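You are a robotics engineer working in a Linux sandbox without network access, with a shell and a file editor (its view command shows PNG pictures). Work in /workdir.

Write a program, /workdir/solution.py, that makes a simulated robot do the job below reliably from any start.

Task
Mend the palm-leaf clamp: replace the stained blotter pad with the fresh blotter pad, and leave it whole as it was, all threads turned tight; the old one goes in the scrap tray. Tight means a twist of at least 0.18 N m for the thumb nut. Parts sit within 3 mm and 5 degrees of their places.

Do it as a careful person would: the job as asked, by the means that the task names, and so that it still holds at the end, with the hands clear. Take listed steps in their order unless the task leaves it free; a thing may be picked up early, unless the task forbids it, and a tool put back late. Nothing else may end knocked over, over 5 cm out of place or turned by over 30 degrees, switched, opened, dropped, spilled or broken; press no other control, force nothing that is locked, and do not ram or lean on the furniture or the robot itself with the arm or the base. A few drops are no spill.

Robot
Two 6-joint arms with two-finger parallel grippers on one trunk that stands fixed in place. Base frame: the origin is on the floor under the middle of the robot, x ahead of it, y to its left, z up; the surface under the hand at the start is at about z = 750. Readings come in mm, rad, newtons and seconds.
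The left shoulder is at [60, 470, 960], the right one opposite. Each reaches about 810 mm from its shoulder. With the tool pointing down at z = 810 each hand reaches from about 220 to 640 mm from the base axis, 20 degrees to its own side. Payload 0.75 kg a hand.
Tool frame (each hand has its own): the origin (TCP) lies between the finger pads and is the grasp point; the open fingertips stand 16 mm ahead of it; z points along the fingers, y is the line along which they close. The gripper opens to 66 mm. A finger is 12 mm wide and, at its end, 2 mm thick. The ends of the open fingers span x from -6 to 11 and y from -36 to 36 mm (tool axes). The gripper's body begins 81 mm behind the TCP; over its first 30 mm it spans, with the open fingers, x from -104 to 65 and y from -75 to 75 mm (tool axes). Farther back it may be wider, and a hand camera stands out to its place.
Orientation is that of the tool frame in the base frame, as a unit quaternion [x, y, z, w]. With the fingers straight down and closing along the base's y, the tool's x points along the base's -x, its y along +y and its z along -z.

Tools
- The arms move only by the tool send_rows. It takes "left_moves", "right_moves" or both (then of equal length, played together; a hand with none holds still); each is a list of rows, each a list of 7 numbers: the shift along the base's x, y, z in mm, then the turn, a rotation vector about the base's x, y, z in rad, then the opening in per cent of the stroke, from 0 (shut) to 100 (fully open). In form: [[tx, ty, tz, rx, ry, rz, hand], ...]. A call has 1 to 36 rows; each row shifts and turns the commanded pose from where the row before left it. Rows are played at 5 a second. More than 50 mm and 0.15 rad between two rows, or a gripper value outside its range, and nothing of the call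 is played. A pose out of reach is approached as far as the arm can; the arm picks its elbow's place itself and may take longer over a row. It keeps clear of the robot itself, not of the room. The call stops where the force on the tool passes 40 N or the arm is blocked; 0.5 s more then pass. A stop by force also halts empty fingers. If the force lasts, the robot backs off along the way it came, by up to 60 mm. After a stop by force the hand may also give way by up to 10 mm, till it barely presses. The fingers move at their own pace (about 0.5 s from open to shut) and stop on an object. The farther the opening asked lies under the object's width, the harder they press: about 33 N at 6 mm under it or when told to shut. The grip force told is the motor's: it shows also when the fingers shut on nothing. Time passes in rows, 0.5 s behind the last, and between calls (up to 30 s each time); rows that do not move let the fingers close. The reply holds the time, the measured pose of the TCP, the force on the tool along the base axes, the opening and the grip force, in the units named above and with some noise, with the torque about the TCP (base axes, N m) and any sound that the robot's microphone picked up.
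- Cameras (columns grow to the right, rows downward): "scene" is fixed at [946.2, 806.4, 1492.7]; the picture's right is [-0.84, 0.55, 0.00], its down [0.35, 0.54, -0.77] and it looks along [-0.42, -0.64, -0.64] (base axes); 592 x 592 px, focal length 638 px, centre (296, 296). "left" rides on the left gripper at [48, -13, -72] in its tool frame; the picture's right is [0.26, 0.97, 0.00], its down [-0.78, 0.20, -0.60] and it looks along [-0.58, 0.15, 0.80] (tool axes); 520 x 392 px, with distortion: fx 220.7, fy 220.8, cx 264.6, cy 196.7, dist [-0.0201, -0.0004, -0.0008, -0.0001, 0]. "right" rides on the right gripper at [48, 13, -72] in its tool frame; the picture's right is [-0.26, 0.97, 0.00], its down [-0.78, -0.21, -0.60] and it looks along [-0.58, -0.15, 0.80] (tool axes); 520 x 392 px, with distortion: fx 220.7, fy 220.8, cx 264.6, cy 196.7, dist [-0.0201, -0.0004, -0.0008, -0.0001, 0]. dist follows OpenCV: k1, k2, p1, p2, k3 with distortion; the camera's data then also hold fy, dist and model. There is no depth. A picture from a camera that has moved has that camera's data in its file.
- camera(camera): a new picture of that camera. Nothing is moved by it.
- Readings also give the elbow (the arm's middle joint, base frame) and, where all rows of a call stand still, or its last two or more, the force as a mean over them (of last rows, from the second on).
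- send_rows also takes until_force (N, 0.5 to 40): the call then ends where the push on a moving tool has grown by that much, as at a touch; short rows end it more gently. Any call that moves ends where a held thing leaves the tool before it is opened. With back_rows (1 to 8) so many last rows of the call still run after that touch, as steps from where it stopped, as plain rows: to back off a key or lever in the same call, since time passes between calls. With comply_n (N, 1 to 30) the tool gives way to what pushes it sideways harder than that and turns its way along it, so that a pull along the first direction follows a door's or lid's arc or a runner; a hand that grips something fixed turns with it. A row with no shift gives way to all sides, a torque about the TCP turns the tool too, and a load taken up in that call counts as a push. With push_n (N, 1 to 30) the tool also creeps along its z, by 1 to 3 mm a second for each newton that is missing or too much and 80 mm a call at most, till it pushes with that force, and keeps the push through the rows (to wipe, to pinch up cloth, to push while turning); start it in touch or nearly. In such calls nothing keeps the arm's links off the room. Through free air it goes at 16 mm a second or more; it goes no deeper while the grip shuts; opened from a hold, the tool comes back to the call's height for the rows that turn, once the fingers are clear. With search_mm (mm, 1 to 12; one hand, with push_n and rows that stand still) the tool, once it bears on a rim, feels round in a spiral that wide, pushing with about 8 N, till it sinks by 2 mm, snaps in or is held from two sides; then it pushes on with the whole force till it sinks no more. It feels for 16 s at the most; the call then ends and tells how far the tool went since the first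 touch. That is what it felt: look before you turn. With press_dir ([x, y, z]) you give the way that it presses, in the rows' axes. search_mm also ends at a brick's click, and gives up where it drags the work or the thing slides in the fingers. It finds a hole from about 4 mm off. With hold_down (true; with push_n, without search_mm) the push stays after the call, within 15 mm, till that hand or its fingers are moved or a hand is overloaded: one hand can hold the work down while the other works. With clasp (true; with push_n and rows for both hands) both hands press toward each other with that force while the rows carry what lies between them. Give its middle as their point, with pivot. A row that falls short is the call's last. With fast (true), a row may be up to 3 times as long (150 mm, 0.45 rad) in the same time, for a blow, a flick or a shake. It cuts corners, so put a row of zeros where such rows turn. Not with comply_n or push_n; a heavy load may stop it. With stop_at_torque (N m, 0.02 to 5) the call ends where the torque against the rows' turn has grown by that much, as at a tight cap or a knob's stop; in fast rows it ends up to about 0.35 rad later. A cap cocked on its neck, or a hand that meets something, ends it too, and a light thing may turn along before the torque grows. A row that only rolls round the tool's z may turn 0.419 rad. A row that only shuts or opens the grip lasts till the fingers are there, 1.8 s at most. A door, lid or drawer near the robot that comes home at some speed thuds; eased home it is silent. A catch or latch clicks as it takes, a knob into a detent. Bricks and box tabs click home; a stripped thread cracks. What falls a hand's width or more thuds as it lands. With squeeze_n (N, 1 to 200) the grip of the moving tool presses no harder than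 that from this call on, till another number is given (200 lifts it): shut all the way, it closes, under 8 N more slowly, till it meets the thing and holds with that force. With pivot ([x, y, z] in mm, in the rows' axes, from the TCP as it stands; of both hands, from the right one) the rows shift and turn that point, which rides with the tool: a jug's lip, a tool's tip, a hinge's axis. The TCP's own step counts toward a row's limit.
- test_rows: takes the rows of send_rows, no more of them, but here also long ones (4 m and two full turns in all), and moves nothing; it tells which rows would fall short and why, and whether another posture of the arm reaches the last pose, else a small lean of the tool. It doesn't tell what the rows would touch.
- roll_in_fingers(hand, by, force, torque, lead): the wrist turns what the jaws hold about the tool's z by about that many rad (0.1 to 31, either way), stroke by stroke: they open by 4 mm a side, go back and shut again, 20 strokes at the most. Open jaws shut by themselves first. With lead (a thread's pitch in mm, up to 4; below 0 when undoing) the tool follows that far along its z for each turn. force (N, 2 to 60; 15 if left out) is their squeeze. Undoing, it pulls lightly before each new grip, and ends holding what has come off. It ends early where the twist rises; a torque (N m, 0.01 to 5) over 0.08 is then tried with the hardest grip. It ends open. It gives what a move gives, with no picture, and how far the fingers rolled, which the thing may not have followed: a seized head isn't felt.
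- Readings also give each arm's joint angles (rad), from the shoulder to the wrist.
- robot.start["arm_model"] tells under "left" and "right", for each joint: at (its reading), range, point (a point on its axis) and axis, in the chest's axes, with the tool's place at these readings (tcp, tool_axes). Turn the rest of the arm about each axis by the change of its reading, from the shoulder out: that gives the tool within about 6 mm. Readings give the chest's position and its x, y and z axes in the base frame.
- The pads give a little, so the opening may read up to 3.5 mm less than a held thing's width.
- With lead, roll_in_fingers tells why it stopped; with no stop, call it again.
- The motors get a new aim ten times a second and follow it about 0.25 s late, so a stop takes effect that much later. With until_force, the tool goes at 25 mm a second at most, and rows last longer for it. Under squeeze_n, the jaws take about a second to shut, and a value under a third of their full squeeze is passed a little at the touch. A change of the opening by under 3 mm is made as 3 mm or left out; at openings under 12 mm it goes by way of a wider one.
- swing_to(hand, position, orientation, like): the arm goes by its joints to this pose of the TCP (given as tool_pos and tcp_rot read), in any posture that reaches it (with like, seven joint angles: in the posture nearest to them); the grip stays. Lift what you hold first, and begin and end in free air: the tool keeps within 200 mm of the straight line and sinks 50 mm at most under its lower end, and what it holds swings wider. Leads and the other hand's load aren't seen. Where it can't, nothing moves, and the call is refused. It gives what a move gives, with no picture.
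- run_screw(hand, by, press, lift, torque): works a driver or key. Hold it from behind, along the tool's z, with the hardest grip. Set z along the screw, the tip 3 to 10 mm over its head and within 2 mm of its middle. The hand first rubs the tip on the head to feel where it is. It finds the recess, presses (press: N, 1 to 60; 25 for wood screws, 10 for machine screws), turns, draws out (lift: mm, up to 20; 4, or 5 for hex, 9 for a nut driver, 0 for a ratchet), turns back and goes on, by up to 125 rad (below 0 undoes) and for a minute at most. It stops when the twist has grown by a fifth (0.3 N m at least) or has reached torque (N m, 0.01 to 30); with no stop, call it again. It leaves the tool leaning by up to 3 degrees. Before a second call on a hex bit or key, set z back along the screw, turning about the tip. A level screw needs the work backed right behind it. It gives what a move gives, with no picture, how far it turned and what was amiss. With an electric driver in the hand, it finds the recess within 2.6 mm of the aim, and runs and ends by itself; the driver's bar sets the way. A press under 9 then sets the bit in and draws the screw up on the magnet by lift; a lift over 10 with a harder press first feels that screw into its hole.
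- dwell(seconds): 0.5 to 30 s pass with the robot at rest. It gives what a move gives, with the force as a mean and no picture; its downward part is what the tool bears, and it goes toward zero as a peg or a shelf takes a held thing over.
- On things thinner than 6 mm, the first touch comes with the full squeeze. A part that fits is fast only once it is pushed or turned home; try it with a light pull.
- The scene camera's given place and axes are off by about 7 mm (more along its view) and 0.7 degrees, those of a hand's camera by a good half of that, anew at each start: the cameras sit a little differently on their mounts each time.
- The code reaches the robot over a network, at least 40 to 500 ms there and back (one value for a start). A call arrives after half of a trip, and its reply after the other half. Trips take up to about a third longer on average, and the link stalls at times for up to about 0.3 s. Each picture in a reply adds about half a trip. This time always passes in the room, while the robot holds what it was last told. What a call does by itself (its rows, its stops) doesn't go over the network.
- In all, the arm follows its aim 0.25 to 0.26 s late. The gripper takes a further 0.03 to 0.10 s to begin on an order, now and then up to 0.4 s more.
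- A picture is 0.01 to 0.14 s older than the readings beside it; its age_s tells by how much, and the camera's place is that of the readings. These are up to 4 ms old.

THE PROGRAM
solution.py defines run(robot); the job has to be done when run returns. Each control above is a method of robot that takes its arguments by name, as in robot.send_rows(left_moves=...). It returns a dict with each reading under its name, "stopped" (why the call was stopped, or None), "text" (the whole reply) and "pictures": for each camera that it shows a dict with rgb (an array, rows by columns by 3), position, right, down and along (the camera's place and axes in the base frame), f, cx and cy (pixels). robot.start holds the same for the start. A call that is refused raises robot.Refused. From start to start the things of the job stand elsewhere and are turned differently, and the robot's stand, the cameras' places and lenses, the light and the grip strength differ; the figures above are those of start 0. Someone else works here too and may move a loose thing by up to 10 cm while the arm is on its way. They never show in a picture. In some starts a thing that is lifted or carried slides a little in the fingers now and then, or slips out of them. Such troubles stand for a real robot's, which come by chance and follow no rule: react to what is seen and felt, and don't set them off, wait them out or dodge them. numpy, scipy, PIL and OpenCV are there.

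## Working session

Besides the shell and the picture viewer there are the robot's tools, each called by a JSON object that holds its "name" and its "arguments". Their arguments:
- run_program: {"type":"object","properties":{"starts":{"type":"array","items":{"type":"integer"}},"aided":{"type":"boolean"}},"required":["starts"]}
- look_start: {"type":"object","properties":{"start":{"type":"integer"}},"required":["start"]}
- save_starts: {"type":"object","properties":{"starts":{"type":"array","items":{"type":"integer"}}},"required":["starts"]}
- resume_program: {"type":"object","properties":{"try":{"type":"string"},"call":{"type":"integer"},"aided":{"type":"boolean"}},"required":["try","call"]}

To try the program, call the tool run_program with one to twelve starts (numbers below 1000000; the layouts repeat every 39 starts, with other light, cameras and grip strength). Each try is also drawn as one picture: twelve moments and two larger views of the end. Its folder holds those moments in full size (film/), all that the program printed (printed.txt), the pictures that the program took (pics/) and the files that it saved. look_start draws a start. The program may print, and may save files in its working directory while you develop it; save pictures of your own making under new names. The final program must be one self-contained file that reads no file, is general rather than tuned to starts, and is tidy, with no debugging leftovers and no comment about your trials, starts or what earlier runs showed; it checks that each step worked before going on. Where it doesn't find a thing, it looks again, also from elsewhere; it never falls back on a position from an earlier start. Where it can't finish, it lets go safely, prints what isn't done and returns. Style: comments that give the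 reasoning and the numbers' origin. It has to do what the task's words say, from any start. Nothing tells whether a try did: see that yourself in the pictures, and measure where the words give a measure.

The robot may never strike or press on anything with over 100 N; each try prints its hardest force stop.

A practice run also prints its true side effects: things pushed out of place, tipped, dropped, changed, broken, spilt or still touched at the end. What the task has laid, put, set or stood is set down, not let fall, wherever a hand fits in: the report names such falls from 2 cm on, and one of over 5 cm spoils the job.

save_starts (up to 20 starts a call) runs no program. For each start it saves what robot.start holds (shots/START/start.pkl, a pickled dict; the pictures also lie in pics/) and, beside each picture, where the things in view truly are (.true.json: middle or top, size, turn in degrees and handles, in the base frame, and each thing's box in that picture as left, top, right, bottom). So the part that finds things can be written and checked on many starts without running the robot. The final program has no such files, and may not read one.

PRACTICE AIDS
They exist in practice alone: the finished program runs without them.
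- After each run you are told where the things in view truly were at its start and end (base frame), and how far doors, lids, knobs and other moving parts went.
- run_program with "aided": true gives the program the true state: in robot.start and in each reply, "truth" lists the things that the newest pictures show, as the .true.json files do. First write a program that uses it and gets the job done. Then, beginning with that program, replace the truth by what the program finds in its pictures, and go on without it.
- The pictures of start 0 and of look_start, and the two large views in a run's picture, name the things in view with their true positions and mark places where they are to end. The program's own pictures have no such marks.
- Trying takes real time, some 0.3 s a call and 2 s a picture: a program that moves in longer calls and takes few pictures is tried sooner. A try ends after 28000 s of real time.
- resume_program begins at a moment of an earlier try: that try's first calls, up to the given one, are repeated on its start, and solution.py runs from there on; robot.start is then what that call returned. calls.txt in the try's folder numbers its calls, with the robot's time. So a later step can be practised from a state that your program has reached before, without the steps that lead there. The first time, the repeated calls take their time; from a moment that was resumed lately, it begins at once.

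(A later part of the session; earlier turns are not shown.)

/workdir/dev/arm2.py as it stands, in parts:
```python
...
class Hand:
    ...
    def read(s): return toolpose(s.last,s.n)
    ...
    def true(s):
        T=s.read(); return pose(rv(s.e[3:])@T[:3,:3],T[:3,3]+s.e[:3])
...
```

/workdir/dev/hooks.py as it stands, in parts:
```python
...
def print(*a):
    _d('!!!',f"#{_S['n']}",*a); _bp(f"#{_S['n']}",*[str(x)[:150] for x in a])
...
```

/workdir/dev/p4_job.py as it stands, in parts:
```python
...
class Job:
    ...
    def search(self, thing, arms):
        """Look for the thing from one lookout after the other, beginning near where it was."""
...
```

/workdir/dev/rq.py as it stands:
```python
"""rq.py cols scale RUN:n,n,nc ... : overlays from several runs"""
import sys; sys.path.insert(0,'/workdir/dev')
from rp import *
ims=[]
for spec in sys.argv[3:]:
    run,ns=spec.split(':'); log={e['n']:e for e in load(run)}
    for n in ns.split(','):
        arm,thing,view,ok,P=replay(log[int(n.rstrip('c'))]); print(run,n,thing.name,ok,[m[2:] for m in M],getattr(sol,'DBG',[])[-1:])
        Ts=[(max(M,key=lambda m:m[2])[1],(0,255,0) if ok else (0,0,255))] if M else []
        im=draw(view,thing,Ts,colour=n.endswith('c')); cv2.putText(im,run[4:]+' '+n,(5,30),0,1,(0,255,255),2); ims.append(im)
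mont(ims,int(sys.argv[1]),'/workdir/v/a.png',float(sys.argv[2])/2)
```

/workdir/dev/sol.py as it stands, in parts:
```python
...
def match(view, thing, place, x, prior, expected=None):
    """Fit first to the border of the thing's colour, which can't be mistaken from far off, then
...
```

{"name": "run_program", "arguments": {"starts": [3,5,10,16,19,22,29,32,38,6], "aided": true}}

```text
start 3: the program ran to its end; ended at 757 s after 462 calls; force stops 0; side effects: none; picture: runs/028_start3/film.png
truly, at the start (base frame, mm): blotter pad middle [460.0, 115.0, 770.0], turned -90.0 degrees; dark leaf bundle middle [460.0, 115.0, 781.0], turned -90.0 degrees; fresh blotter pad middle [546.0, -194.0, 755.0], turned -90.0 degrees; pale leaf bundle middle [460.0, 115.0, 804.0], turned -90.0 degrees; blotter pad middle [460.0, 115.0, 816.0], turned -90.0 degrees; clamp board middle [460.0, 115.0, 829.0], turned -90.0 degrees; thumb nut middle [460.0, 180.0, 845.0], turned -90.0 degrees; thumb nut middle [460.0, 50.0, 845.0], turned -90.0 degrees; stained blotter pad middle [460.0, 115.0, 793.0], turned -90.0 degrees; scrap top [430.0, -225.0, 754.0], turned -90.0 degrees; scrap tray middle [430.0, -225.0, 761.0], turned -90.0 degrees; clamp bed middle [460.0, 115.0, 797.0], turned -90.0 degrees
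truly, at the end (base frame, mm): blotter pad middle [458.0, 116.0, 770.0], turned -90.0 degrees; dark leaf bundle middle [458.0, 116.0, 781.0], turned -90.0 degrees; fresh blotter pad middle [546.0, -194.0, 755.0], turned -90.0 degrees; pale leaf bundle middle [458.0, 116.0, 804.0], turned -90.0 degrees; blotter pad middle [458.0, 116.0, 816.0], turned -90.0 degrees; clamp board middle [333.0, -20.0, 758.0], turned -92.0 degrees; thumb nut middle [325.0, 145.0, 758.0], turned 121.0 degrees; thumb nut middle [230.0, 229.0, 758.0], turned 156.0 degrees; stained blotter pad middle [458.0, 116.0, 793.0], turned -90.0 degrees; scrap top [430.0, -225.0, 754.0], turned -90.0 degrees; leaflet middle [458.0, 492.0, 883.0], turned -95.0 degrees; scrap tray middle [430.0, -225.0, 761.0], turned -90.0 degrees; clamp bed middle [460.0, 116.0, 797.0], turned -90.0 degrees
#108 Trying again: the left arm was stopped (CHAOS left nut).
#276 Trying again: the left arm was stopped (CHAOS right nut).
#314 Trying again: the left arm was stopped (CHAOS board).
#358 Trying again: the left hand can't get round the board.
#395 Trying again: the left hand can't get round the board.
#410 Trying again: the left hand can't get round the board.
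#450 STEP FAILED take the board off there is no room on the table for the board
#451 Giving up: there is no room on the table for the board.  Not done: take the board off; take the top pad off; take the pale bundle off; put the stained
END 756.7

start 5: the program ran to its end; ended at 664 s after 392 calls; force stops 0; side effects: none; picture: runs/028_start5/film.png
truly, at the start (base frame, mm): blotter pad middle [410.0, 65.0, 770.0], turned -90.0 degrees; dark leaf bundle middle [410.0, 65.0, 781.0], turned -90.0 degrees; fresh blotter pad middle [530.0, -248.0, 755.0], turned 91.0 degrees; pale leaf bundle middle [410.0, 65.0, 804.0], turned -90.0 degrees; blotter pad middle [410.0, 65.0, 816.0], turned -90.0 degrees; clamp board middle [410.0, 65.0, 829.0], turned -90.0 degrees; thumb nut middle [410.0, 130.0, 845.0], turned -90.0 degrees; thumb nut middle [410.0, 0.0, 845.0], turned -90.0 degrees; stained blotter pad middle [410.0, 65.0, 793.0], turned -90.0 degrees; scrap top [380.0, -275.0, 754.0], turned -90.0 degrees; clamp bed middle [410.0, 65.0, 797.0], turned -90.0 degrees; scrap tray middle [380.0, -275.0, 761.0], turned -90.0 degrees; fanned book middle [680.0, -12.0, 853.0], turned -71.0 degrees; fanned book middle [710.0, -352.0, 865.0], turned -53.0 degrees; leaflet middle [405.0, 469.0, 883.0], turned -89.0 degrees
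truly, at the end (base frame, mm): blotter pad middle [411.0, 65.0, 770.0], turned -90.0 degrees; dark leaf bundle middle [411.0, 65.0, 781.0], turned -90.0 degrees; fresh blotter pad middle [530.0, -248.0, 755.0], turned 91.0 degrees; pale leaf bundle middle [411.0, 65.0, 804.0], turned -90.0 degrees; blotter pad middle [411.0, 65.0, 816.0], turned -90.0 degrees; clamp board middle [311.0, 67.0, 758.0], turned -87.0 degrees; thumb nut middle [268.0, 117.0, 758.0], turned 122.0 degrees; thumb nut middle [269.0, 65.0, 758.0], turned 113.0 degrees; stained blotter pad middle [411.0, 65.0, 793.0], turned -90.0 degrees; scrap top [380.0, -275.0, 754.0], turned -90.0 degrees; leaflet middle [405.0, 469.0, 883.0], turned -89.0 degrees; scrap tray middle [380.0, -275.0, 761.0], turned -90.0 degrees; clamp bed middle [410.0, 65.0, 797.0], turned -90.0 degrees
#107 Trying again: the left arm was stopped (CHAOS left nut).
#264 Trying again: the left arm was stopped (CHAOS right nut).
#298 Trying again: the left arm was stopped (CHAOS board).
#346 Trying again: the left hand can't get round the board.
#371 STEP FAILED take the board off there is no room on the table for the board
#372 Giving up: there is no room on the table for the board.  Not done: take the board off; take the top pad off; take the pale bundle off; put the stained
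#374 On the way out: there is no room on the table for the board.
END 663.7

start 10: the program ran to its end; ended at 438 s after 280 calls; force stops 0; side effects: none; picture: runs/028_start10/film.png
truly, at the start (base frame, mm): blotter pad middle [410.0, 115.0, 770.0], turned -90.0 degrees; dark leaf bundle middle [410.0, 115.0, 781.0], turned -90.0 degrees; fresh blotter pad middle [508.0, -231.0, 755.0], turned -78.0 degrees; pale leaf bundle middle [410.0, 115.0, 804.0], turned -90.0 degrees; blotter pad middle [410.0, 115.0, 816.0], turned -90.0 degrees; clamp board middle [410.0, 115.0, 829.0], turned -90.0 degrees; thumb nut middle [410.0, 180.0, 845.0], turned -90.0 degrees; thumb nut middle [410.0, 50.0, 845.0], turned -90.0 degrees; stained blotter pad middle [410.0, 115.0, 793.0], turned -90.0 degrees; scrap top [380.0, -225.0, 754.0], turned -90.0 degrees; clamp bed middle [410.0, 115.0, 797.0], turned -90.0 degrees; scrap tray middle [380.0, -225.0, 761.0], turned -90.0 degrees; fanned book middle [680.0, 38.0, 853.0], turned -71.0 degrees; leaflet middle [408.0, 509.0, 883.0], turned -99.0 degrees
truly, at the end (base frame, mm): blotter pad middle [411.0, 113.0, 770.0], turned -90.0 degrees; dark leaf bundle middle [411.0, 113.0, 781.0], turned -90.0 degrees; fresh blotter pad middle [508.0, -231.0, 755.0], turned -78.0 degrees; pale leaf bundle middle [411.0, 113.0, 804.0], turned -90.0 degrees; blotter pad middle [411.0, 113.0, 816.0], turned -90.0 degrees; clamp board middle [410.0, 113.0, 829.0], turned -89.0 degrees; thumb nut middle [283.0, 156.0, 758.0], turned -163.0 degrees; thumb nut middle [304.0, 154.0, 765.0], turned -71.0 degrees; stained blotter pad middle [411.0, 113.0, 793.0], turned -90.0 degrees; scrap top [380.0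, -225.0, 754.0], turned -90.0 degrees; leaflet middle [408.0, 509.0, 883.0], turned -99.0 degrees; scrap tray middle [380.0, -225.0, 761.0], turned -90.0 degrees; clamp bed middle [410.0, 114.0, 797.0], turned -90.0 degrees
#114 Trying again: the left arm was stopped (CHAOS left nut).
#125 Trying again: the left nut isn't where it was.
#131 Trying again: the hand can't get at the left nut.
#134 Trying again: the hand can't get at the left nut.
#137 Trying again: the hand can't get at the left nut.
#140 Trying again: the hand can't get at the left nut.
#140 STEP FAILED take the left nut off 6 tries weren't enough
#213 Trying again: the left arm was stopped (CHAOS right nut).
#241 Trying again: the right nut doesn't get down.
#247 Trying again: the right nut doesn't get down.
#253 Trying again: the right nut doesn't get down.
#259 Trying again: the right nut doesn't get down.
#265 Trying again: the right nut doesn't get down.
#265 STEP FAILED take the right nut off 6 tries weren't enough
#266 Giving up: 6 tries weren't enough.  Not done: take the right nut off; take the board off; take the top pad off; take the pale bundle off; put the stai
#275 On the way out: something is in the way of the left hand.
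END 437.5

start 16: the program ran to its end; ended at 746 s after 472 calls; force stops 0; side effects: none; picture: runs/028_start16/film.png
truly, at the start (base frame, mm): blotter pad middle [410.0, 15.0, 770.0], turned -90.0 degrees; dark leaf bundle middle [410.0, 15.0, 781.0], turned -90.0 degrees; fresh blotter pad middle [527.0, -382.0, 755.0], turned -93.0 degrees; pale leaf bundle middle [410.0, 15.0, 804.0], turned -90.0 degrees; blotter pad middle [410.0, 15.0, 816.0], turned -90.0 degrees; clamp board middle [410.0, 15.0, 829.0], turned -90.0 degrees; thumb nut middle [410.0, 80.0, 845.0], turned -90.0 degrees; thumb nut middle [410.0, -50.0, 845.0], turned -90.0 degrees; stained blotter pad middle [410.0, 15.0, 793.0], turned -90.0 degrees; scrap top [394.0, -337.0, 754.0], turned 89.0 degrees; clamp bed middle [410.0, 15.0, 797.0], turned -90.0 degrees; scrap tray middle [394.0, -337.0, 761.0], turned 89.0 degrees; fanned book middle [680.0, -62.0, 853.0], turned -71.0 degrees; leaflet middle [426.0, 403.0, 883.0], turned -94.0 degrees; toppled book middle [718.0, 125.0, 765.0], turned -174.0 degrees
truly, at the end (base frame, mm): blotter pad middle [410.0, 16.0, 770.0], turned -90.0 degrees; dark leaf bundle middle [410.0, 16.0, 781.0], turned -90.0 degrees; fresh blotter pad middle [527.0, -382.0, 755.0], turned -93.0 degrees; pale leaf bundle middle [410.0, 16.0, 804.0], turned -90.0 degrees; blotter pad middle [409.0, 16.0, 816.0], turned -90.0 degrees; clamp board middle [313.0, -15.0, 768.0], turned -90.0 degrees; thumb nut middle [258.0, 52.0, 758.0], turned -141.0 degrees; stained blotter pad middle [410.0, 16.0, 793.0], turned -90.0 degrees; scrap top [394.0, -337.0, 754.0], turned 89.0 degrees; leaflet middle [426.0, 403.0, 883.0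], turned -94.0 degrees; scrap tray middle [394.0, -337.0, 761.0], turned 89.0 degrees; clamp bed middle [410.0, 15.0, 797.0], turned -90.0 degrees
#111 Trying again: the left arm was stopped (CHAOS left nut).
#204 Trying again: the right arm was stopped (CHAOS right nut).
#241 Trying again: the left arm was stopped (CHAOS board).
#298 Trying again: the left hand can't get round the board.
#343 Trying again: the left hand can't get round the board.
#388 Trying again: the left hand can't get round the board.
#441 Trying again: the board isn't where it was.
#460 Trying again: the board doesn't get down.
#460 STEP FAILED take the board off 6 tries weren't enough
#461 Giving up: 6 tries weren't enough.  Not done: take the board off; take the top pad off; take the pale bundle off; put the stained pad into the scrap t
#468 On the way out: the board doesn't get down.
END 745.9

start 19: the program ran to its end; ended at 706 s after 360 calls; force stops 0; side effects: none; picture: runs/028_start19/film.png
truly, at the start (base frame, mm): blotter pad middle [510.0, 115.0, 770.0], turned -90.0 degrees; dark leaf bundle middle [510.0, 115.0, 781.0], turned -90.0 degrees; fresh blotter pad middle [604.0, -120.0, 755.0], turned 98.0 degrees; pale leaf bundle middle [510.0, 115.0, 804.0], turned -90.0 degrees; blotter pad middle [510.0, 115.0, 816.0], turned -90.0 degrees; clamp board middle [510.0, 115.0, 829.0], turned -90.0 degrees; thumb nut middle [510.0, 180.0, 845.0], turned -90.0 degrees; thumb nut middle [510.0, 50.0, 845.0], turned -90.0 degrees; stained blotter pad middle [510.0, 115.0, 793.0], turned -90.0 degrees; scrap top [480.0, -225.0, 754.0], turned -90.0 degrees; scrap tray middle [480.0, -225.0, 761.0], turned -90.0 degrees; clamp bed middle [510.0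, 115.0, 797.0], turned -90.0 degrees; leaflet middle [544.0, 512.0, 883.0], turned -89.0 degrees
truly, at the end (base frame, mm): blotter pad middle [508.0, 116.0, 770.0], turned -90.0 degrees; dark leaf bundle middle [508.0, 116.0, 781.0], turned -90.0 degrees; fresh blotter pad middle [604.0, -120.0, 755.0], turned 98.0 degrees; pale leaf bundle middle [508.0, 116.0, 804.0], turned -90.0 degrees; blotter pad middle [508.0, 116.0, 816.0], turned -90.0 degrees; clamp board middle [508.0, 116.0, 829.0], turned -90.0 degrees; thumb nut middle [504.0, 186.0, 848.0], turned -115.0 degrees; thumb nut middle [400.0, 182.0, 758.0], turned 141.0 degrees; stained blotter pad middle [508.0, 116.0, 793.0], turned -90.0 degrees; scrap top [480.0, -225.0, 754.0], turned -90.0 degrees; scrap tray middle [480.0, -225.0, 761.0], turned -90.0 degrees; leaflet middle [544.0, 512.0, 883.0], turned -89.0 degrees; clamp bed middle [510.0, 116.0, 797.0], turned -90.0 degrees
#114 Trying again: the left arm was stopped (CHAOS left nut).
#118 Trying again: the hand can't get at the left nut.
#121 Trying again: the hand can't get at the left nut.
#124 Trying again: the hand can't get at the left nut.
#127 Trying again: the hand can't get at the left nut.
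#130 Trying again: the hand can't get at the left nut.
#130 STEP FAILED take the left nut off 6 tries weren't enough
#274 Trying again: the left arm was stopped (CHAOS right nut).
#304 Trying again: the clamp isn't where it was.
#311 Trying again: the clamp isn't where it was.
#318 Trying again: the left hand doesn't get where it is sent.
#332 Trying again: the clamp isn't where it was.
#346 Trying again: the clamp isn't where it was.
#355 Trying again: the clamp isn't where it was.
#355 STEP FAILED take the board off 6 tries weren't enough
#356 Giving up: 6 tries weren't enough.  Not done: take the board off; take the top pad off; take the pale bundle off; put the stained pad into the scrap t
END 705.7

start 22: the program ran to its end; ended at 794 s after 443 calls; force stops 0; side effects: pl pad wet was dropped, not set down; picture: runs/028_start22/film.png
truly, at the start (base frame, mm): blotter pad middle [410.0, -35.0, 770.0], turned -90.0 degrees; dark leaf bundle middle [410.0, -35.0, 781.0], turned -90.0 degrees; fresh blotter pad middle [544.0, -368.0, 755.0], turned -90.0 degrees; pale leaf bundle middle [410.0, -35.0, 804.0], turned -90.0 degrees; blotter pad middle [410.0, -35.0, 816.0], turned -90.0 degrees; clamp board middle [410.0, -35.0, 829.0], turned -90.0 degrees; thumb nut middle [410.0, 30.0, 845.0], turned -90.0 degrees; thumb nut middle [410.0, -100.0, 845.0], turned -90.0 degrees; stained blotter pad middle [410.0, -35.0, 793.0], turned -90.0 degrees; scrap top [380.0, -375.0, 754.0], turned -90.0 degrees; scrap tray middle [380.0, -375.0, 761.0], turned -90.0 degrees; clamp bed middle [410.0, -35.0, 797.0], turned -90.0 degrees; fanned book middle [710.0, -452.0, 865.0], turned -53.0 degrees; leaflet middle [425.0, 357.0, 883.0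], turned -85.0 degrees; fanned book middle [680.0, -112.0, 853.0], turned -71.0 degrees; fanned book middle [768.0, -514.0, 863.0], turned 145.0 degrees
truly, at the end (base frame, mm): blotter pad middle [411.0, -35.0, 770.0], turned -90.0 degrees; dark leaf bundle middle [411.0, -35.0, 781.0], turned -90.0 degrees; fresh blotter pad middle [544.0, -368.0, 755.0], turned -90.0 degrees; pale leaf bundle middle [320.0, -90.0, 756.0], turned -84.0 degrees; blotter pad middle [249.0, -227.0, 771.0], turned -91.0 degrees; clamp board middle [248.0, -227.0, 758.0], turned -91.0 degrees; thumb nut middle [361.0, 16.0, 758.0], turned -129.0 degrees; stained blotter pad middle [345.0, -85.0, 770.0], turned -87.0 degrees; scrap top [380.0, -375.0, 754.0], turned -90.0 degrees; leaflet middle [425.0, 357.0, 883.0], turned -85.0 degrees; clamp bed middle [410.0, -35.0, 797.0], turned -90.0 degrees; fanned book middle [680.0, -112.0, 853.0], turned -71.0 degrees; scrap tray middle [380.0, -375.0, 761.0], turned -90.0 degrees
#114 Trying again: the left arm was stopped (CHAOS left nut).
#118 Trying again: the hand can't get at the left nut.
#121 Trying again: the hand can't get at the left nut.
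#124 Trying again: the hand can't get at the left nut.
#127 Trying again: the hand can't get at the left nut.
#130 Trying again: the hand can't get at the left nut.
#130 STEP FAILED take the left nut off 6 tries weren't enough
#204 Trying again: the right arm was stopped (CHAOS right nut).
#208 Trying again: the hand can't get at the right nut.
#211 Trying again: the hand can't get at the right nut.
#214 Trying again: the hand can't get at the right nut.
#217 Trying again: the hand can't get at the right nut.
#220 Trying again: the hand can't get at the right nut.
#220 STEP FAILED take the right nut off 6 tries weren't enough
#234 Trying again: the right arm was stopped (CHAOS board).
#289 Trying again: the right arm was stopped (CHAOS top pad).
#342 Trying again: the right arm was stopped (CHAOS pale bundle).
#406 STEP FAILED take the pale bundle off the board can't be found
#418 Trying again: the right arm was stopped (CHAOS stained pad).
#430 Trying again: the hand can't get at the stained pad.
#433 Trying again: the hand can't get at the stained pad.
#436 Trying again: the hand can't get at the stained pad.
#439 Trying again: the hand can't get at the stained pad.
#442 Trying again: the hand can't get at the stained pad.
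#442 STEP FAILED put the stained pad into the scrap tray 6 tries weren't enough
END 793.0

start 29: the program ran to its end; ended at 1166 s after 612 calls; force stops 0; side effects: pl pad wet was dropped, not set down; picture: runs/028_start29/film.png
truly, at the start (base frame, mm): blotter pad middle [460.0, 165.0, 770.0], turned -90.0 degrees; dark leaf bundle middle [460.0, 165.0, 781.0], turned -90.0 degrees; fresh blotter pad middle [560.0, -289.0, 755.0], turned 99.0 degrees; pale leaf bundle middle [460.0, 165.0, 804.0], turned -90.0 degrees; blotter pad middle [460.0, 165.0, 816.0], turned -90.0 degrees; clamp board middle [460.0, 165.0, 829.0], turned -90.0 degrees; thumb nut middle [460.0, 230.0, 845.0], turned -90.0 degrees; thumb nut middle [460.0, 100.0, 845.0], turned -90.0 degrees; stained blotter pad middle [460.0, 165.0, 793.0], turned -90.0 degrees; scrap top [430.0, -175.0, 754.0], turned -90.0 degrees; scrap tray middle [430.0, -175.0, 761.0], turned -90.0 degrees; clamp bed middle [460.0, 165.0, 797.0], turned -90.0 degrees; fanned book middle [730.0, 88.0, 853.0], turned -71.0 degrees; leaflet middle [462.0, 562.0, 883.0], turned -83.0 degrees
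truly, at the end (base frame, mm): 
#106 Trying again: the left arm was stopped (CHAOS left nut).
#202 Trying again: the left arm was stopped (CHAOS right nut).
#236 Trying again: the left arm was stopped (CHAOS board).
#284 Trying again: the left arm was stopped (CHAOS top pad).
#376 Trying again: the left arm was stopped (CHAOS pale bundle).
#417 Trying again: the left hand can't get round the pale bundle.
#456 Trying again: the left hand can't get round the pale bundle.
#495 Trying again: the left hand can't get round the pale bundle.
#567 Trying again: the left arm was stopped (CHAOS stained pad).
#589 Trying again: the left hand can't get round the stained pad.
#600 Trying again: the hand can't get at the stained pad.
#605 Trying again: the left hand can't get round the stained pad.
#608 Trying again: the hand can't get at the stained pad.
#611 Trying again: the hand can't get at the stained pad.
#611 STEP FAILED put the stained pad into the scrap tray 6 tries weren't enough
END 1165.6

start 32: the program ran to its end; ended at 757 s after 497 calls; force stops 2, the hardest at 40 N; side effects: none; picture: runs/028_start32/film.png
truly, at the start (base frame, mm): blotter pad middle [410.0, 165.0, 770.0], turned -90.0 degrees; dark leaf bundle middle [410.0, 165.0, 781.0], turned -90.0 degrees; fresh blotter pad middle [528.0, -183.0, 755.0], turned -88.0 degrees; pale leaf bundle middle [410.0, 165.0, 804.0], turned -90.0 degrees; blotter pad middle [410.0, 165.0, 816.0], turned -90.0 degrees; clamp board middle [410.0, 165.0, 829.0], turned -90.0 degrees; thumb nut middle [410.0, 230.0, 845.0], turned -90.0 degrees; thumb nut middle [410.0, 100.0, 845.0], turned -90.0 degrees; stained blotter pad middle [410.0, 165.0, 793.0], turned -90.0 degrees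; scrap top [380.0, -175.0, 754.0], turned -90.0 degrees; clamp bed middle [410.0, 165.0, 797.0], turned -90.0 degrees; scrap tray middle [380.0, -175.0, 761.0], turned -90.0 degrees; fanned book middle [680.0, 88.0, 853.0], turned -71.0 degrees; leaflet middle [418.0, 553.0, 883.0], turned -81.0 degrees; toppled book middle [718.0, 275.0, 765.0], turned -174.0 degrees; fanned book middle [710.0, -252.0, 865.0], turned -53.0 degrees
truly, at the end (base frame, mm): blotter pad middle [411.0, 164.0, 770.0], turned -90.0 degrees; dark leaf bundle middle [411.0, 164.0, 781.0], turned -90.0 degrees; fresh blotter pad middle [528.0, -183.0, 755.0], turned -88.0 degrees; pale leaf bundle middle [411.0, 164.0, 804.0], turned -90.0 degrees; blotter pad middle [411.0, 163.0, 816.0], turned -90.0 degrees; clamp board middle [328.0, 162.0, 758.0], turned -84.0 degrees; thumb nut middle [285.0, 200.0, 763.0], turned 151.0 degrees; thumb nut middle [295.0, 91.0, 763.0], turned 98.0 degrees; stained blotter pad middle [411.0, 164.0, 793.0], turned -90.0 degrees; scrap top [380.0, -175.0, 754.0], turned -90.0 degrees; clamp bed middle [410.0, 164.0, 797.0], turned -90.0 degrees; scrap tray middle [380.0, -175.0, 761.0], turned -90.0 degrees; fanned book middle [682.0, 77.0, 853.0], turned -73.0 degrees; toppled book middle [718.0, 275.0, 765.0], turned -174.0 degrees; leaflet middle [418.0, 553.0, 883.0], turned -81.0 degrees
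#107 Trying again: the left arm was stopped (CHAOS left nut).
#116 Trying again: the left hand doesn't get where it is sent.
#122 Trying again: the left arm was stopped (stopped in row 5 (left hand): the force on the tool passed its limit at 40 N (the readings are from after the 
#128 Trying again: the left arm was stopped (stopped in row 5 (left hand): the force on the tool passed its limit at 40 N (the readings are from after the 
#140 Trying again: something is in the way of the left hand.
#143 Trying again: the hand can't get at the left nut.
#143 STEP FAILED take the left nut off 6 tries weren't enough
#218 Trying again: the left arm was stopped (CHAOS right nut).
#242 Trying again: the hand doesn't come to rest over the right nut.
#245 Trying again: the hand can't get at the right nut.
#248 Trying again: the hand can't get at the right nut.
#251 Trying again: the hand can't get at the right nut.
#254 Trying again: the hand can't get at the right nut.
#254 STEP FAILED take the right nut off 6 tries weren't enough
#266 Trying again: the left arm was stopped (CHAOS board).
#310 Trying again: the left hand can't get round the board.
#349 Trying again: the left hand can't get round the board.
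#388 Trying again: the left hand can't get round the board.
#427 Trying again: the left hand can't get round the board.
#466 Trying again: the left hand can't get round the board.
#466 STEP FAILED take the board off 6 tries weren't enough
#477 STEP FAILED take the top pad off there is no room on the table for the top pad
#478 Giving up: there is no room on the table for the top pad.  Not done: take the top pad off; take the pale bundle off; put the stained pad into the scra
#480 On the way out: there is no room on the table for the top pad.
#497 On the way out: the left arm was stopped (CHAOS top pad).
END 756.9

start 38: the program ran to its end; ended at 1082 s after 675 calls; force stops 0; side effects: none; picture: runs/028_start38/film.png
truly, at the start (base frame, mm): blotter pad middle [460.0, 65.0, 770.0], turned -90.0 degrees; dark leaf bundle middle [460.0, 65.0, 781.0], turned -90.0 degrees; fresh blotter pad middle [567.0, -186.0, 755.0], turned 78.0 degrees; pale leaf bundle middle [460.0, 65.0, 804.0], turned -90.0 degrees; blotter pad middle [460.0, 65.0, 816.0], turned -90.0 degrees; clamp board middle [460.0, 65.0, 829.0], turned -90.0 degrees; thumb nut middle [460.0, 130.0, 845.0], turned -90.0 degrees; thumb nut middle [460.0, 0.0, 845.0], turned -90.0 degrees; stained blotter pad middle [460.0, 65.0, 793.0], turned -90.0 degrees; scrap top [430.0, -275.0, 754.0], turned -90.0 degrees; clamp bed middle [460.0, 65.0, 797.0], turned -90.0 degrees; scrap tray middle [430.0, -275.0, 761.0], turned -90.0 degrees
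truly, at the end (base frame, mm): blotter pad middle [460.0, 64.0, 770.0], turned -90.0 degrees; dark leaf bundle middle [460.0, 64.0, 781.0], turned -90.0 degrees; fresh blotter pad middle [567.0, -186.0, 755.0], turned 78.0 degrees; pale leaf bundle middle [255.0, 214.0, 756.0], turned -90.0 degrees; blotter pad middle [395.0, 70.0, 771.0], turned -91.0 degrees; clamp board middle [369.0, 65.0, 758.0], turned -93.0 degrees; thumb nut middle [306.0, 109.0, 758.0], turned 108.0 degrees; thumb nut middle [330.0, 103.0, 761.0], turned 142.0 degrees; stained blotter pad middle [460.0, 64.0, 793.0], turned -90.0 degrees; scrap top [430.0, -275.0, 754.0], turned -90.0 degrees; clamp bed middle [460.0, 65.0, 797.0], turned -90.0 degrees; scrap tray middle [430.0, -275.0, 761.0], turned -90.0 degrees; fanned book middle [730.0, -12.0, 853.0], turned -71.0 degrees; leaflet middle [474.0, 445.0, 883.0], turned -97.0 degrees; toppled book middle [768.0, 176.0, 765.0], turned -174.0 degrees
#128 Trying again: the left arm was stopped (CHAOS left nut).
#325 Trying again: the left arm was stopped (CHAOS right nut).
#333 Trying again: the hand can't get at the right nut.
#336 Trying again: the hand can't get at the right nut.
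#339 Trying again: the hand can't get at the right nut.
#342 Trying again: the hand can't get at the right nut.
#345 Trying again: the hand can't get at the right nut.
#345 STEP FAILED take the right nut off 6 tries weren't enough
#357 Trying again: the left arm was stopped (CHAOS board).
#409 Trying again: the left hand can't get round the board.
#452 Trying again: the left hand can't get round the board.
#496 Trying again: the left hand can't get round the board.
#533 Trying again: the left hand can't get round the board.
#558 Trying again: the left hand can't get round the board.
#558 STEP FAILED take the board off 6 tries weren't enough
#569 Trying again: the left arm was stopped (CHAOS top pad).
#579 Trying again: the right hand can't get round the top pad.
#582 Trying again: the hand can't get at the top pad.
#585 Trying again: the hand can't get at the top pad.
#588 Trying again: the hand can't get at the top pad.
#591 Trying again: the hand can't get at the top pad.
#591 STEP FAILED take the top pad off 6 tries weren't enough
#604 Trying again: the left arm was stopped (CHAOS pale bundle).
#654 STEP FAILED put the stained pad into the scrap tray there is no room on the table for the stained pad
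#655 Giving up: there is no room on the table for the stained pad.  Not done: put the stained pad into the scrap tray; put the fresh pad on; put the pale b
#657 On the way out: there is no room on the table for the stained pad.
#675 On the way out: the left arm was stopped (CHAOS stained pad).
END 1082.3

start 6: the program ran to its end; ended at 422 s after 280 calls; force stops 0; side effects: none; picture: runs/028_start6/film.png
truly, at the start (base frame, mm): blotter pad middle [410.0, 65.0, 770.0], turned -90.0 degrees; dark leaf bundle middle [410.0, 65.0, 781.0], turned -90.0 degrees; fresh blotter pad middle [533.0, -253.0, 755.0], turned 94.0 degrees; pale leaf bundle middle [410.0, 65.0, 804.0], turned -90.0 degrees; blotter pad middle [410.0, 65.0, 816.0], turned -90.0 degrees; clamp board middle [410.0, 65.0, 829.0], turned -90.0 degrees; thumb nut middle [410.0, 130.0, 845.0], turned -90.0 degrees; thumb nut middle [410.0, 0.0, 845.0], turned -90.0 degrees; stained blotter pad middle [410.0, 65.0, 793.0], turned -90.0 degrees; scrap top [380.0, -275.0, 754.0], turned -90.0 degrees; clamp bed middle [410.0, 65.0, 797.0], turned -90.0 degrees; scrap tray middle [380.0, -275.0, 761.0], turned -90.0 degrees; fanned book middle [680.0, -12.0, 853.0], turned -71.0 degrees; fanned book middle [710.0, -352.0, 865.0], turned -53.0 degrees; leaflet middle [437.0, 473.0, 883.0], turned -90.0 degrees; toppled book middle [718.0, 176.0, 765.0], turned -174.0 degrees
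truly, at the end (base frame, mm): blotter pad middle [409.0, 67.0, 770.0], turned -90.0 degrees; dark leaf bundle middle [409.0, 67.0, 781.0], turned -90.0 degrees; fresh blotter pad middle [533.0, -253.0, 755.0], turned 94.0 degrees; pale leaf bundle middle [408.0, 67.0, 804.0], turned -90.0 degrees; blotter pad middle [408.0, 67.0, 816.0], turned -90.0 degrees; clamp board middle [408.0, 67.0, 829.0], turned -90.0 degrees; thumb nut middle [300.0, 122.0, 758.0], turned 115.0 degrees; thumb nut middle [409.0, 2.0, 850.0], turned -78.0 degrees; stained blotter pad middle [408.0, 67.0, 793.0], turned -90.0 degrees; scrap top [380.0, -275.0, 754.0], turned -90.0 degrees; clamp bed middle [409.0, 67.0, 797.0], turned -90.0 degrees; scrap tray middle [380.0, -275.0, 761.0], turned -90.0 degrees; fanned book middle [680.0, -12.0, 853.0], turned -71.0 degrees; toppled book middle [718.0, 176.0, 765.0], turned -174.0 degrees
#108 Trying again: the left arm was stopped (CHAOS left nut).
#265 STEP FAILED take the right nut off there is no room on the table for the fresh pad
#266 Giving up: there is no room on the table for the fresh pad.  Not done: take the right nut off; take the board off; take the top pad off; take the pale
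#268 On the way out: there is no room on the table for the fresh pad.
#280 On the way out: the left arm was stopped (CHAOS right nut).
END 421.5
```

```bash
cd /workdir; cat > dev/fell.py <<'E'
import sys,glob,re,numpy as np
N={'left nut':'thumb nut','right nut':'thumb nut','board':'clamp board','top pad':'blotter pad','pale bundle':'pale leaf bundle','stained pad':'stained blotter pad'}
for f in sorted(glob.glob(f'/workdir/runs/{sys.argv[1]}*/dbg.txt')):
    L=open(f).read().split('\n'); bed=None
    for i,l in enumerate(L):
        m=re.match(r'   FELL ([a-z ]+) (\[.*)',l)
        if not m: continue
        T=eval(m[2]); bed=next((np.array(t[1]) for t in T if t[0]=='clamp bed'),bed)
        later=[eval(x[9:]) for x in L[i:i+14] if x.startswith('   TRUTH')]
        if later: T=later[0]
        if bed is None: bed=next(np.array(t[1]) for t in T if t[0]=='clamp bed')
        c=[(tuple(int(v) for v in np.array(t[1])-(bed[0],bed[1],750)),t[2],t[3]) for t in T if t[0]==N[m[1]] and not(t[0]=='blotter pad' and t[1][2]==770 and abs(t[1][0]-bed[0])<4) and not (t[1][2]==845 and abs(t[1][0]-bed[0])<3 and t[3]==0)]
        see=next((x for x in L[i:] if ' see ' in x),'')
        print(f.split('/')[-2][9:],re.search(r'#\d+',see)[0] if see else '',m[1],c,'|',re.sub(r'.*askew|true.*|err.*','',see)[-90:])
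E
python dev/fell.py 028 | sort -k3,4 -s | cut -c1-230
```

```text
32 #270 board [((-60, -2, 16), -91.0, 16)] |  [(0.43, 0), (1.0, 2)] OK [349.4 153.8 757.3] 87.8 
3 #318 board [((-70, 6, 8), -90.0, 0)] |  [(0.54, 10), (1.0, 0)] OK [393.6 126.3 750.1] 91.7 
38 #361 board [((-70, -8, 19), -93.0, 26)] |  [(0.99, 22)] OK [382.2  57.7 762.9] 86.9 
5 #302 board [((-81, -1, 8), -96.0, 180)] |  [(0.38, 0), (1.0, 0)] OK [344.7  60.2 749.1] 84.7 
22 #238 board [((-83, -35, 16), -76.0, 8)] |  [(0.51, 5), (0.97, 0)] OK [319.7 -67.7 753.1] 105.5 
16 #245 board [((-84, 3, 18), -84.0, 157)] |  [(0.88, 16), (0.99, 4)] OK [327.3  17.3 760. ] 95.6 
29 #240 board [] |  [(0.35, 0), (1.0, 0)] OK [298.5 154.6 749.6] 95.7  
10 #118 left nut [((-127, 42, 8), -163.0, 180)] |  [(0.0, 54), (1.0, 1), (1.0, 0)] FAIL [395.1 168.7 873.8] 77.6 
16 #115 left nut [((-24, 61, 95), -132.0, 0)] |  [(1.0, 1)] OK [390.5  76.8 838.1] 66.0 
19 #118 left nut [((-6, 70, 98), -117.0, 35)] |  [(0.88, 2), (0.82, 7), (0.8, 9), (0.84, 2), (0.95, 0)] OK [498.2 185.  825.9] 81.0 
22 #118 left nut [((-50, 47, 8), -152.0, 0)] |  [(0.26, 0), (1.0, 0)] OK [354.6   7.8 753.8] 47.6 
29 #110 left nut [((-22, 58, 95), -130.0, 0)] |  [(1.0, 2)] OK [432.  221.5 836.8] 65.7 
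3 #112 left nut [((-61, 48, 8), -161.0, 0)] |  [(0.0, 52), (1.0, 0)] OK [403.1 167.  754.4] 40.3 
32 #111 left nut [((-100, 33, 13), -170.0, 90)] |  [(0.25, 0), (1.0, 1), (1.0, 0)] FAIL [400.4 213.7 874.6] 83.3 
38 #132 left nut [((-60, 51, 8), -161.0, 0)] |  [(0.0, 54), (1.0, 0)] OK [396.  115.6 750.9] 37.4 
5 #111 left nut [((-25, 63, 95), -134.0, 0)] |  [(1.0, 2)] OK [399.7 124.2 837.5] 65.9 
6 #112 left nut [((-61, 60, 8), -165.0, 0)] |  [(0.0, 42), (1.0, 0)] OK [340.  124.8 753.2] 34.1 
6  right nut [((-109, 55, 8), 115.0, 0), ((0, -65, 100), -78.0, 0)] | 
38  stained pad [((0, -1, 43), -90.0, 0)] | 
32  top pad [((1, -1, 66), -90.0, 0)] | 
22 #346 pale bundle [((-70, -60, 16), -90.0, 4)] | , (0.0, 346), (0.54, 12), (0.66, 27), (0.0, 334), (0.57, 12)] OK [334.2 -90.3 760.9] 92.0 
29 #380 pale bundle [] |  [(0.98, 18)] OK [373.7 160.6 751.9] 85.4  
38 #608 pale bundle [((-83, 2, 32), -88.0, 180)] |  [(0.29, 0)] FAIL [431.3  67.7 857.9] 90.0 
10 #217 right nut [] |  [(1.0, 20)] OK [329.1  40.4 749.8] 60.7  
16 #208 right nut [((-110, 41, 8), -156.0, 0), ((-123, -68, 8), -129.0, 0)] |  [(0.35, 0), (1.0, 0)] OK [287.9 -57.  751. ] 45.6 
19 #278 right nut [((-6, 70, 98), -115.0, 32), ((-54, -66, 8), -130.0, 0)] |  [(0.68, 9), (1.0, 0)] OK [447.9  46.8 750.8] 67.1 
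22 #208 right nut [((-50, 47, 8), -152.0, 0), ((-16, -68, 98), -75.0, 52)] | 74, 4), (0.75, 0), (0.71, 0), (0.72, 1), (0.7, 0), (0.69, 0)] OK [347.1  19.6 739.5] 84.1 
29 #206 right nut [((-100, 38, 8), -110.0, 0), ((-20, -66, 95), -126.0, 0)] |  [(1.0, 0)] OK [432.5  97.1 837.4] 72.8 
3 #280 right nut [((-110, 32, 8), 110.0, 0), ((-72, -57, 8), -115.0, 0)] |  [(0.28, 1), (1.0, 0)] OK [392.5  62.4 751.3] 81.7 
32 #222 right nut [((-100, 34, 13), -170.0, 90), ((-115, -73, 13), 98.0, 90)] |  [(0.0, 85)] FAIL [390.3  90.3 861.5] 74.6 
38 #329 right nut [((-113, 39, 8), 117.0, 0), ((-88, 34, 12), 151.0, 52)] |  [(0.0, 80)] FAIL [409.4   0.5 856.4] 79.5 
5 #268 right nut [((-112, 54, 8), -156.0, 0), ((-16, -65, 95), -79.0, 0)] |  [(1.0, 0)] OK [411.   -2.3 836.9] 80.6 
22 #422 stained pad [((-65, -50, 20), -87.0, 179)] |  [(0.56, 1), (1.0, 0)] OK [339.5 -79.5 765. ] 94.6 
29 #571 stained pad [] |  [(0.54, 0), (1.0, 7)] OK [405.8 153.  761.5] 88.4  
22 #293 top pad [] | ), (0.35, 5), (0.39, 5), (0.36, 13), (0.42, 10), (0.36, 0)] OK [302.  -28.  776.2] 109.7  
29 #288 top pad [] |  [(0.74, 3), (0.98, 4)] OK [386.7 155.8 759.8] 87.7  
38 #573 top pad [((-57, 5, 22), -90.0, 137)] | 71), (0.64, 5), (0.4, 23), (0.0, 199), (0.68, 29), (0.36, 2)] OK [530.7 -90.7 811.2] 78.7 
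```

```bash
cd /workdir && python dev/rq.py 4 0.62 028_start5:302 028_start32:270 028_start38:361,573 028_start10:118 028_start19:118 028_start32:111 028_start22:208 2>&1 | tail -3; f=runs/028_start3/dbg.txt; n=$(grep -n "#318 see" $f | head -1| cut -d: -f1); sed -n "$((n+2)),$((n+36))p" $f | cut -c1-170 | grep -v TRUTH; grep -v '^ *$' runs/028_start3/calls.txt | sed -n '324,330p'
```

```text
028_start19 118 left nut True [(0.88, 2), (0.82, 7), (0.8, 9), (0.84, 2), (0.95, 0)] []
028_start32 111 left nut False [(0.25, 0), (1.0, 1), (1.0, 0)] []
028_start22 208 right nut True [(0.68, 1), (0.74, 4), (0.75, 0), (0.71, 0), (0.72, 1), (0.7, 0), (0.69, 0)] []
#318 t=504.7 take_plate ['left', 'board']
#318 t=504.7 pull_clear ['left', 'board']
     #319 move l [381. 141. 967.] miss [ 1.2 -1.4 13.8] [-1.5 -1.4  0. ] F [1.3, -0.6, -4.0] r 498
     #321 move l [390. 126. 835.] miss [-0.8  2.  -0. ] [-0.1 -0.1 -0.1] F [0.1, -1.2, 3.3] r 450
  #322 see l board  askew [(1.0, 0)] OK [395.5 125.  750.1] 91.9 true [390.0, 122.0, 758.0] -90.0 0 err [-0.44  0.37 -0.9  -0.54  0.68 -3.4 ] 0.1s
     #323 down l [391. 125. 790.] miss [0.4 1.8 0.2] [ 0.2  0.3 -0.2] F [-3.1, 4.7, 0.3] r 447
  #324 see l board  askew [(0.99, 0)] OK [395.9 124.6 750. ] 92.1 true [390.0, 122.0, 758.0] -90.0 0 err [-0.44  0.37 -0.89 -0.54  0.68 -3.41] 0.1s
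     #326 move* l [373. 125. 845.] miss [-14.7  -7.   -1.3] [-0.5  0.8  0.6] F [0.4, -0.2, -6.0] r 437
#326 t=524.3 look_for ['board']
  #327 see l board  askew [(0.99, 0)] OK [391.  125.8 750.6] 93.5 true [385.0, 122.0, 758.0] -89.0 0 err [-0.45  0.38 -0.91 -0.54  0.68 -3.41] 0.6s
#327 t=524.3 look_for ['left nut']
  #328 see l left nut   [(1.0, 0)] OK [349.5 150.1 750.8] -49.5 true [345.0, 148.0, 758.0] 114.0 0 err [-0.44  0.39 -0.91 -0.55  0.67 -3.4 ] 0.1s
#328 t=524.3 pull_clear ['left', 'board']
     #329 move l [359. 118. 889.] miss [-15.8  -6.4  -1.1] [-0.5  0.5  0.4] F [-0.1, -0.5, -6.2] r 445
     #331 move l [387. 126. 836.] miss [ 0.6 -1.  -0.8] [-0.2 -0.2  0. ] F [0.6, -1.5, 3.5] r 450
  #332 see l board  askew [(0.99, 0)] OK [391.4 125.4 750.2] 93.5 true [385.0, 122.0, 758.0] -89.0 0 err [-0.44  0.39 -0.91 -0.55  0.67 -3.4 ] 0.1s
     #333 down l [387. 125. 790.] miss [-1.1 -1.8  0.5] [-0.2 -0.4 -0.1] F [-0.9, 1.1, 0.1] r 445
  #334 see l board  askew [(0.98, 0)] OK [391.9 127.1 749.3] 93.5 true [385.0, 122.0, 758.0] -89.0 0 err [-0.44  0.39 -0.91 -0.55  0.67 -3.4 ] 0.1s
     #336 move* l [373. 123. 845.] miss [-13.5  -5.2  -2.9] [0.1 1.  0.8] F [0.2, -0.2, -6.2] r 439
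#336 t=541.3 look_for ['board']
  #337 see l board  askew [(0.99, 0)] OK [387.3 126.2 750.6] 94.8 true [381.0, 123.0, 758.0] -87.0 0 err [-0.45  0.39 -0.92 -0.55  0.67 -3.41] 0.6s
#337 t=541.3 look_for ['left nut']
  #338 see l left nut   [(1.0, 0)] OK [345.2 149.8 750.5] -49.5 true [340.0, 148.0, 758.0] 115.0 0 err [-0.44  0.39 -0.92 -0.55  0.67 -3.39] 0.1s
#338 t=541.3 pull_clear ['left', 'board']
     #339 move l [360. 118. 889.] miss [-13.   -5.7  -3. ] [-0.2  0.8  0.9] F [0.8, -0.3, -5.6] r 448
     #341 move l [383. 126. 836.] miss [ 0.2 -0.5  1.8] [0.  0.  0.2] F [0.0, -1.9, 2.8] r 448
  #342 see l board  askew [(0.99, 0)] OK [387.5 125.8 750. ] 94.9 true [381.0, 123.0, 758.0] -87.0 0 err [-0.45  0.39 -0.92 -0.55  0.67 -3.4 ] 0.1s
     #343 down l [383. 125. 790.] miss [-0.2  0.2  0.4] [0.1 0.2 0.2] F [-3.1, 4.4, 1.2] r 444
  #344 see l board  askew [(0.97, 0)] OK [388.1 127.1 749.7] 94.8 true [381.0, 123.0, 758.0] -87.0 0 err [-0.44  0.39 -0.92 -0.55  0.67 -3.39] 0.1s
     #346 move* l [375. 125. 845.] miss [-13.6  -4.9  -3.8] [-0.2  0.7  0.8] F [1.1, -1.3, -6.2] r 441
#346 t=558.2 look_for ['board']
  #347 see l board  askew [(0.99, 0)] OK [384.9 126.2 750.2] 95.8 true [379.0, 123.0, 758.0] -86.0 0 err [-0.45  0.4  -0.92 -0.56  0.67 -3.4 ] 0.6s
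#347 t=558.2 look_for ['left nut']
  #348 see l left nut   [(1.0, 0)] OK [342.5 149.2 750.5] -49.5 true [337.0, 147.0, 758.0] 116.0 0 err [-0.45  0.4  -0.92 -0.56  0.66 -3.4 ] 0.1s
#348 t=558.2 pull_clear ['left', 'board']
324 514.9 s camera
325 522.3 s send_rows
326 524.3 s send_rows
327 524.5 s camera
328 525.2 s camera
329 526.4 s send_rows
330 527.2 s swing_to
```

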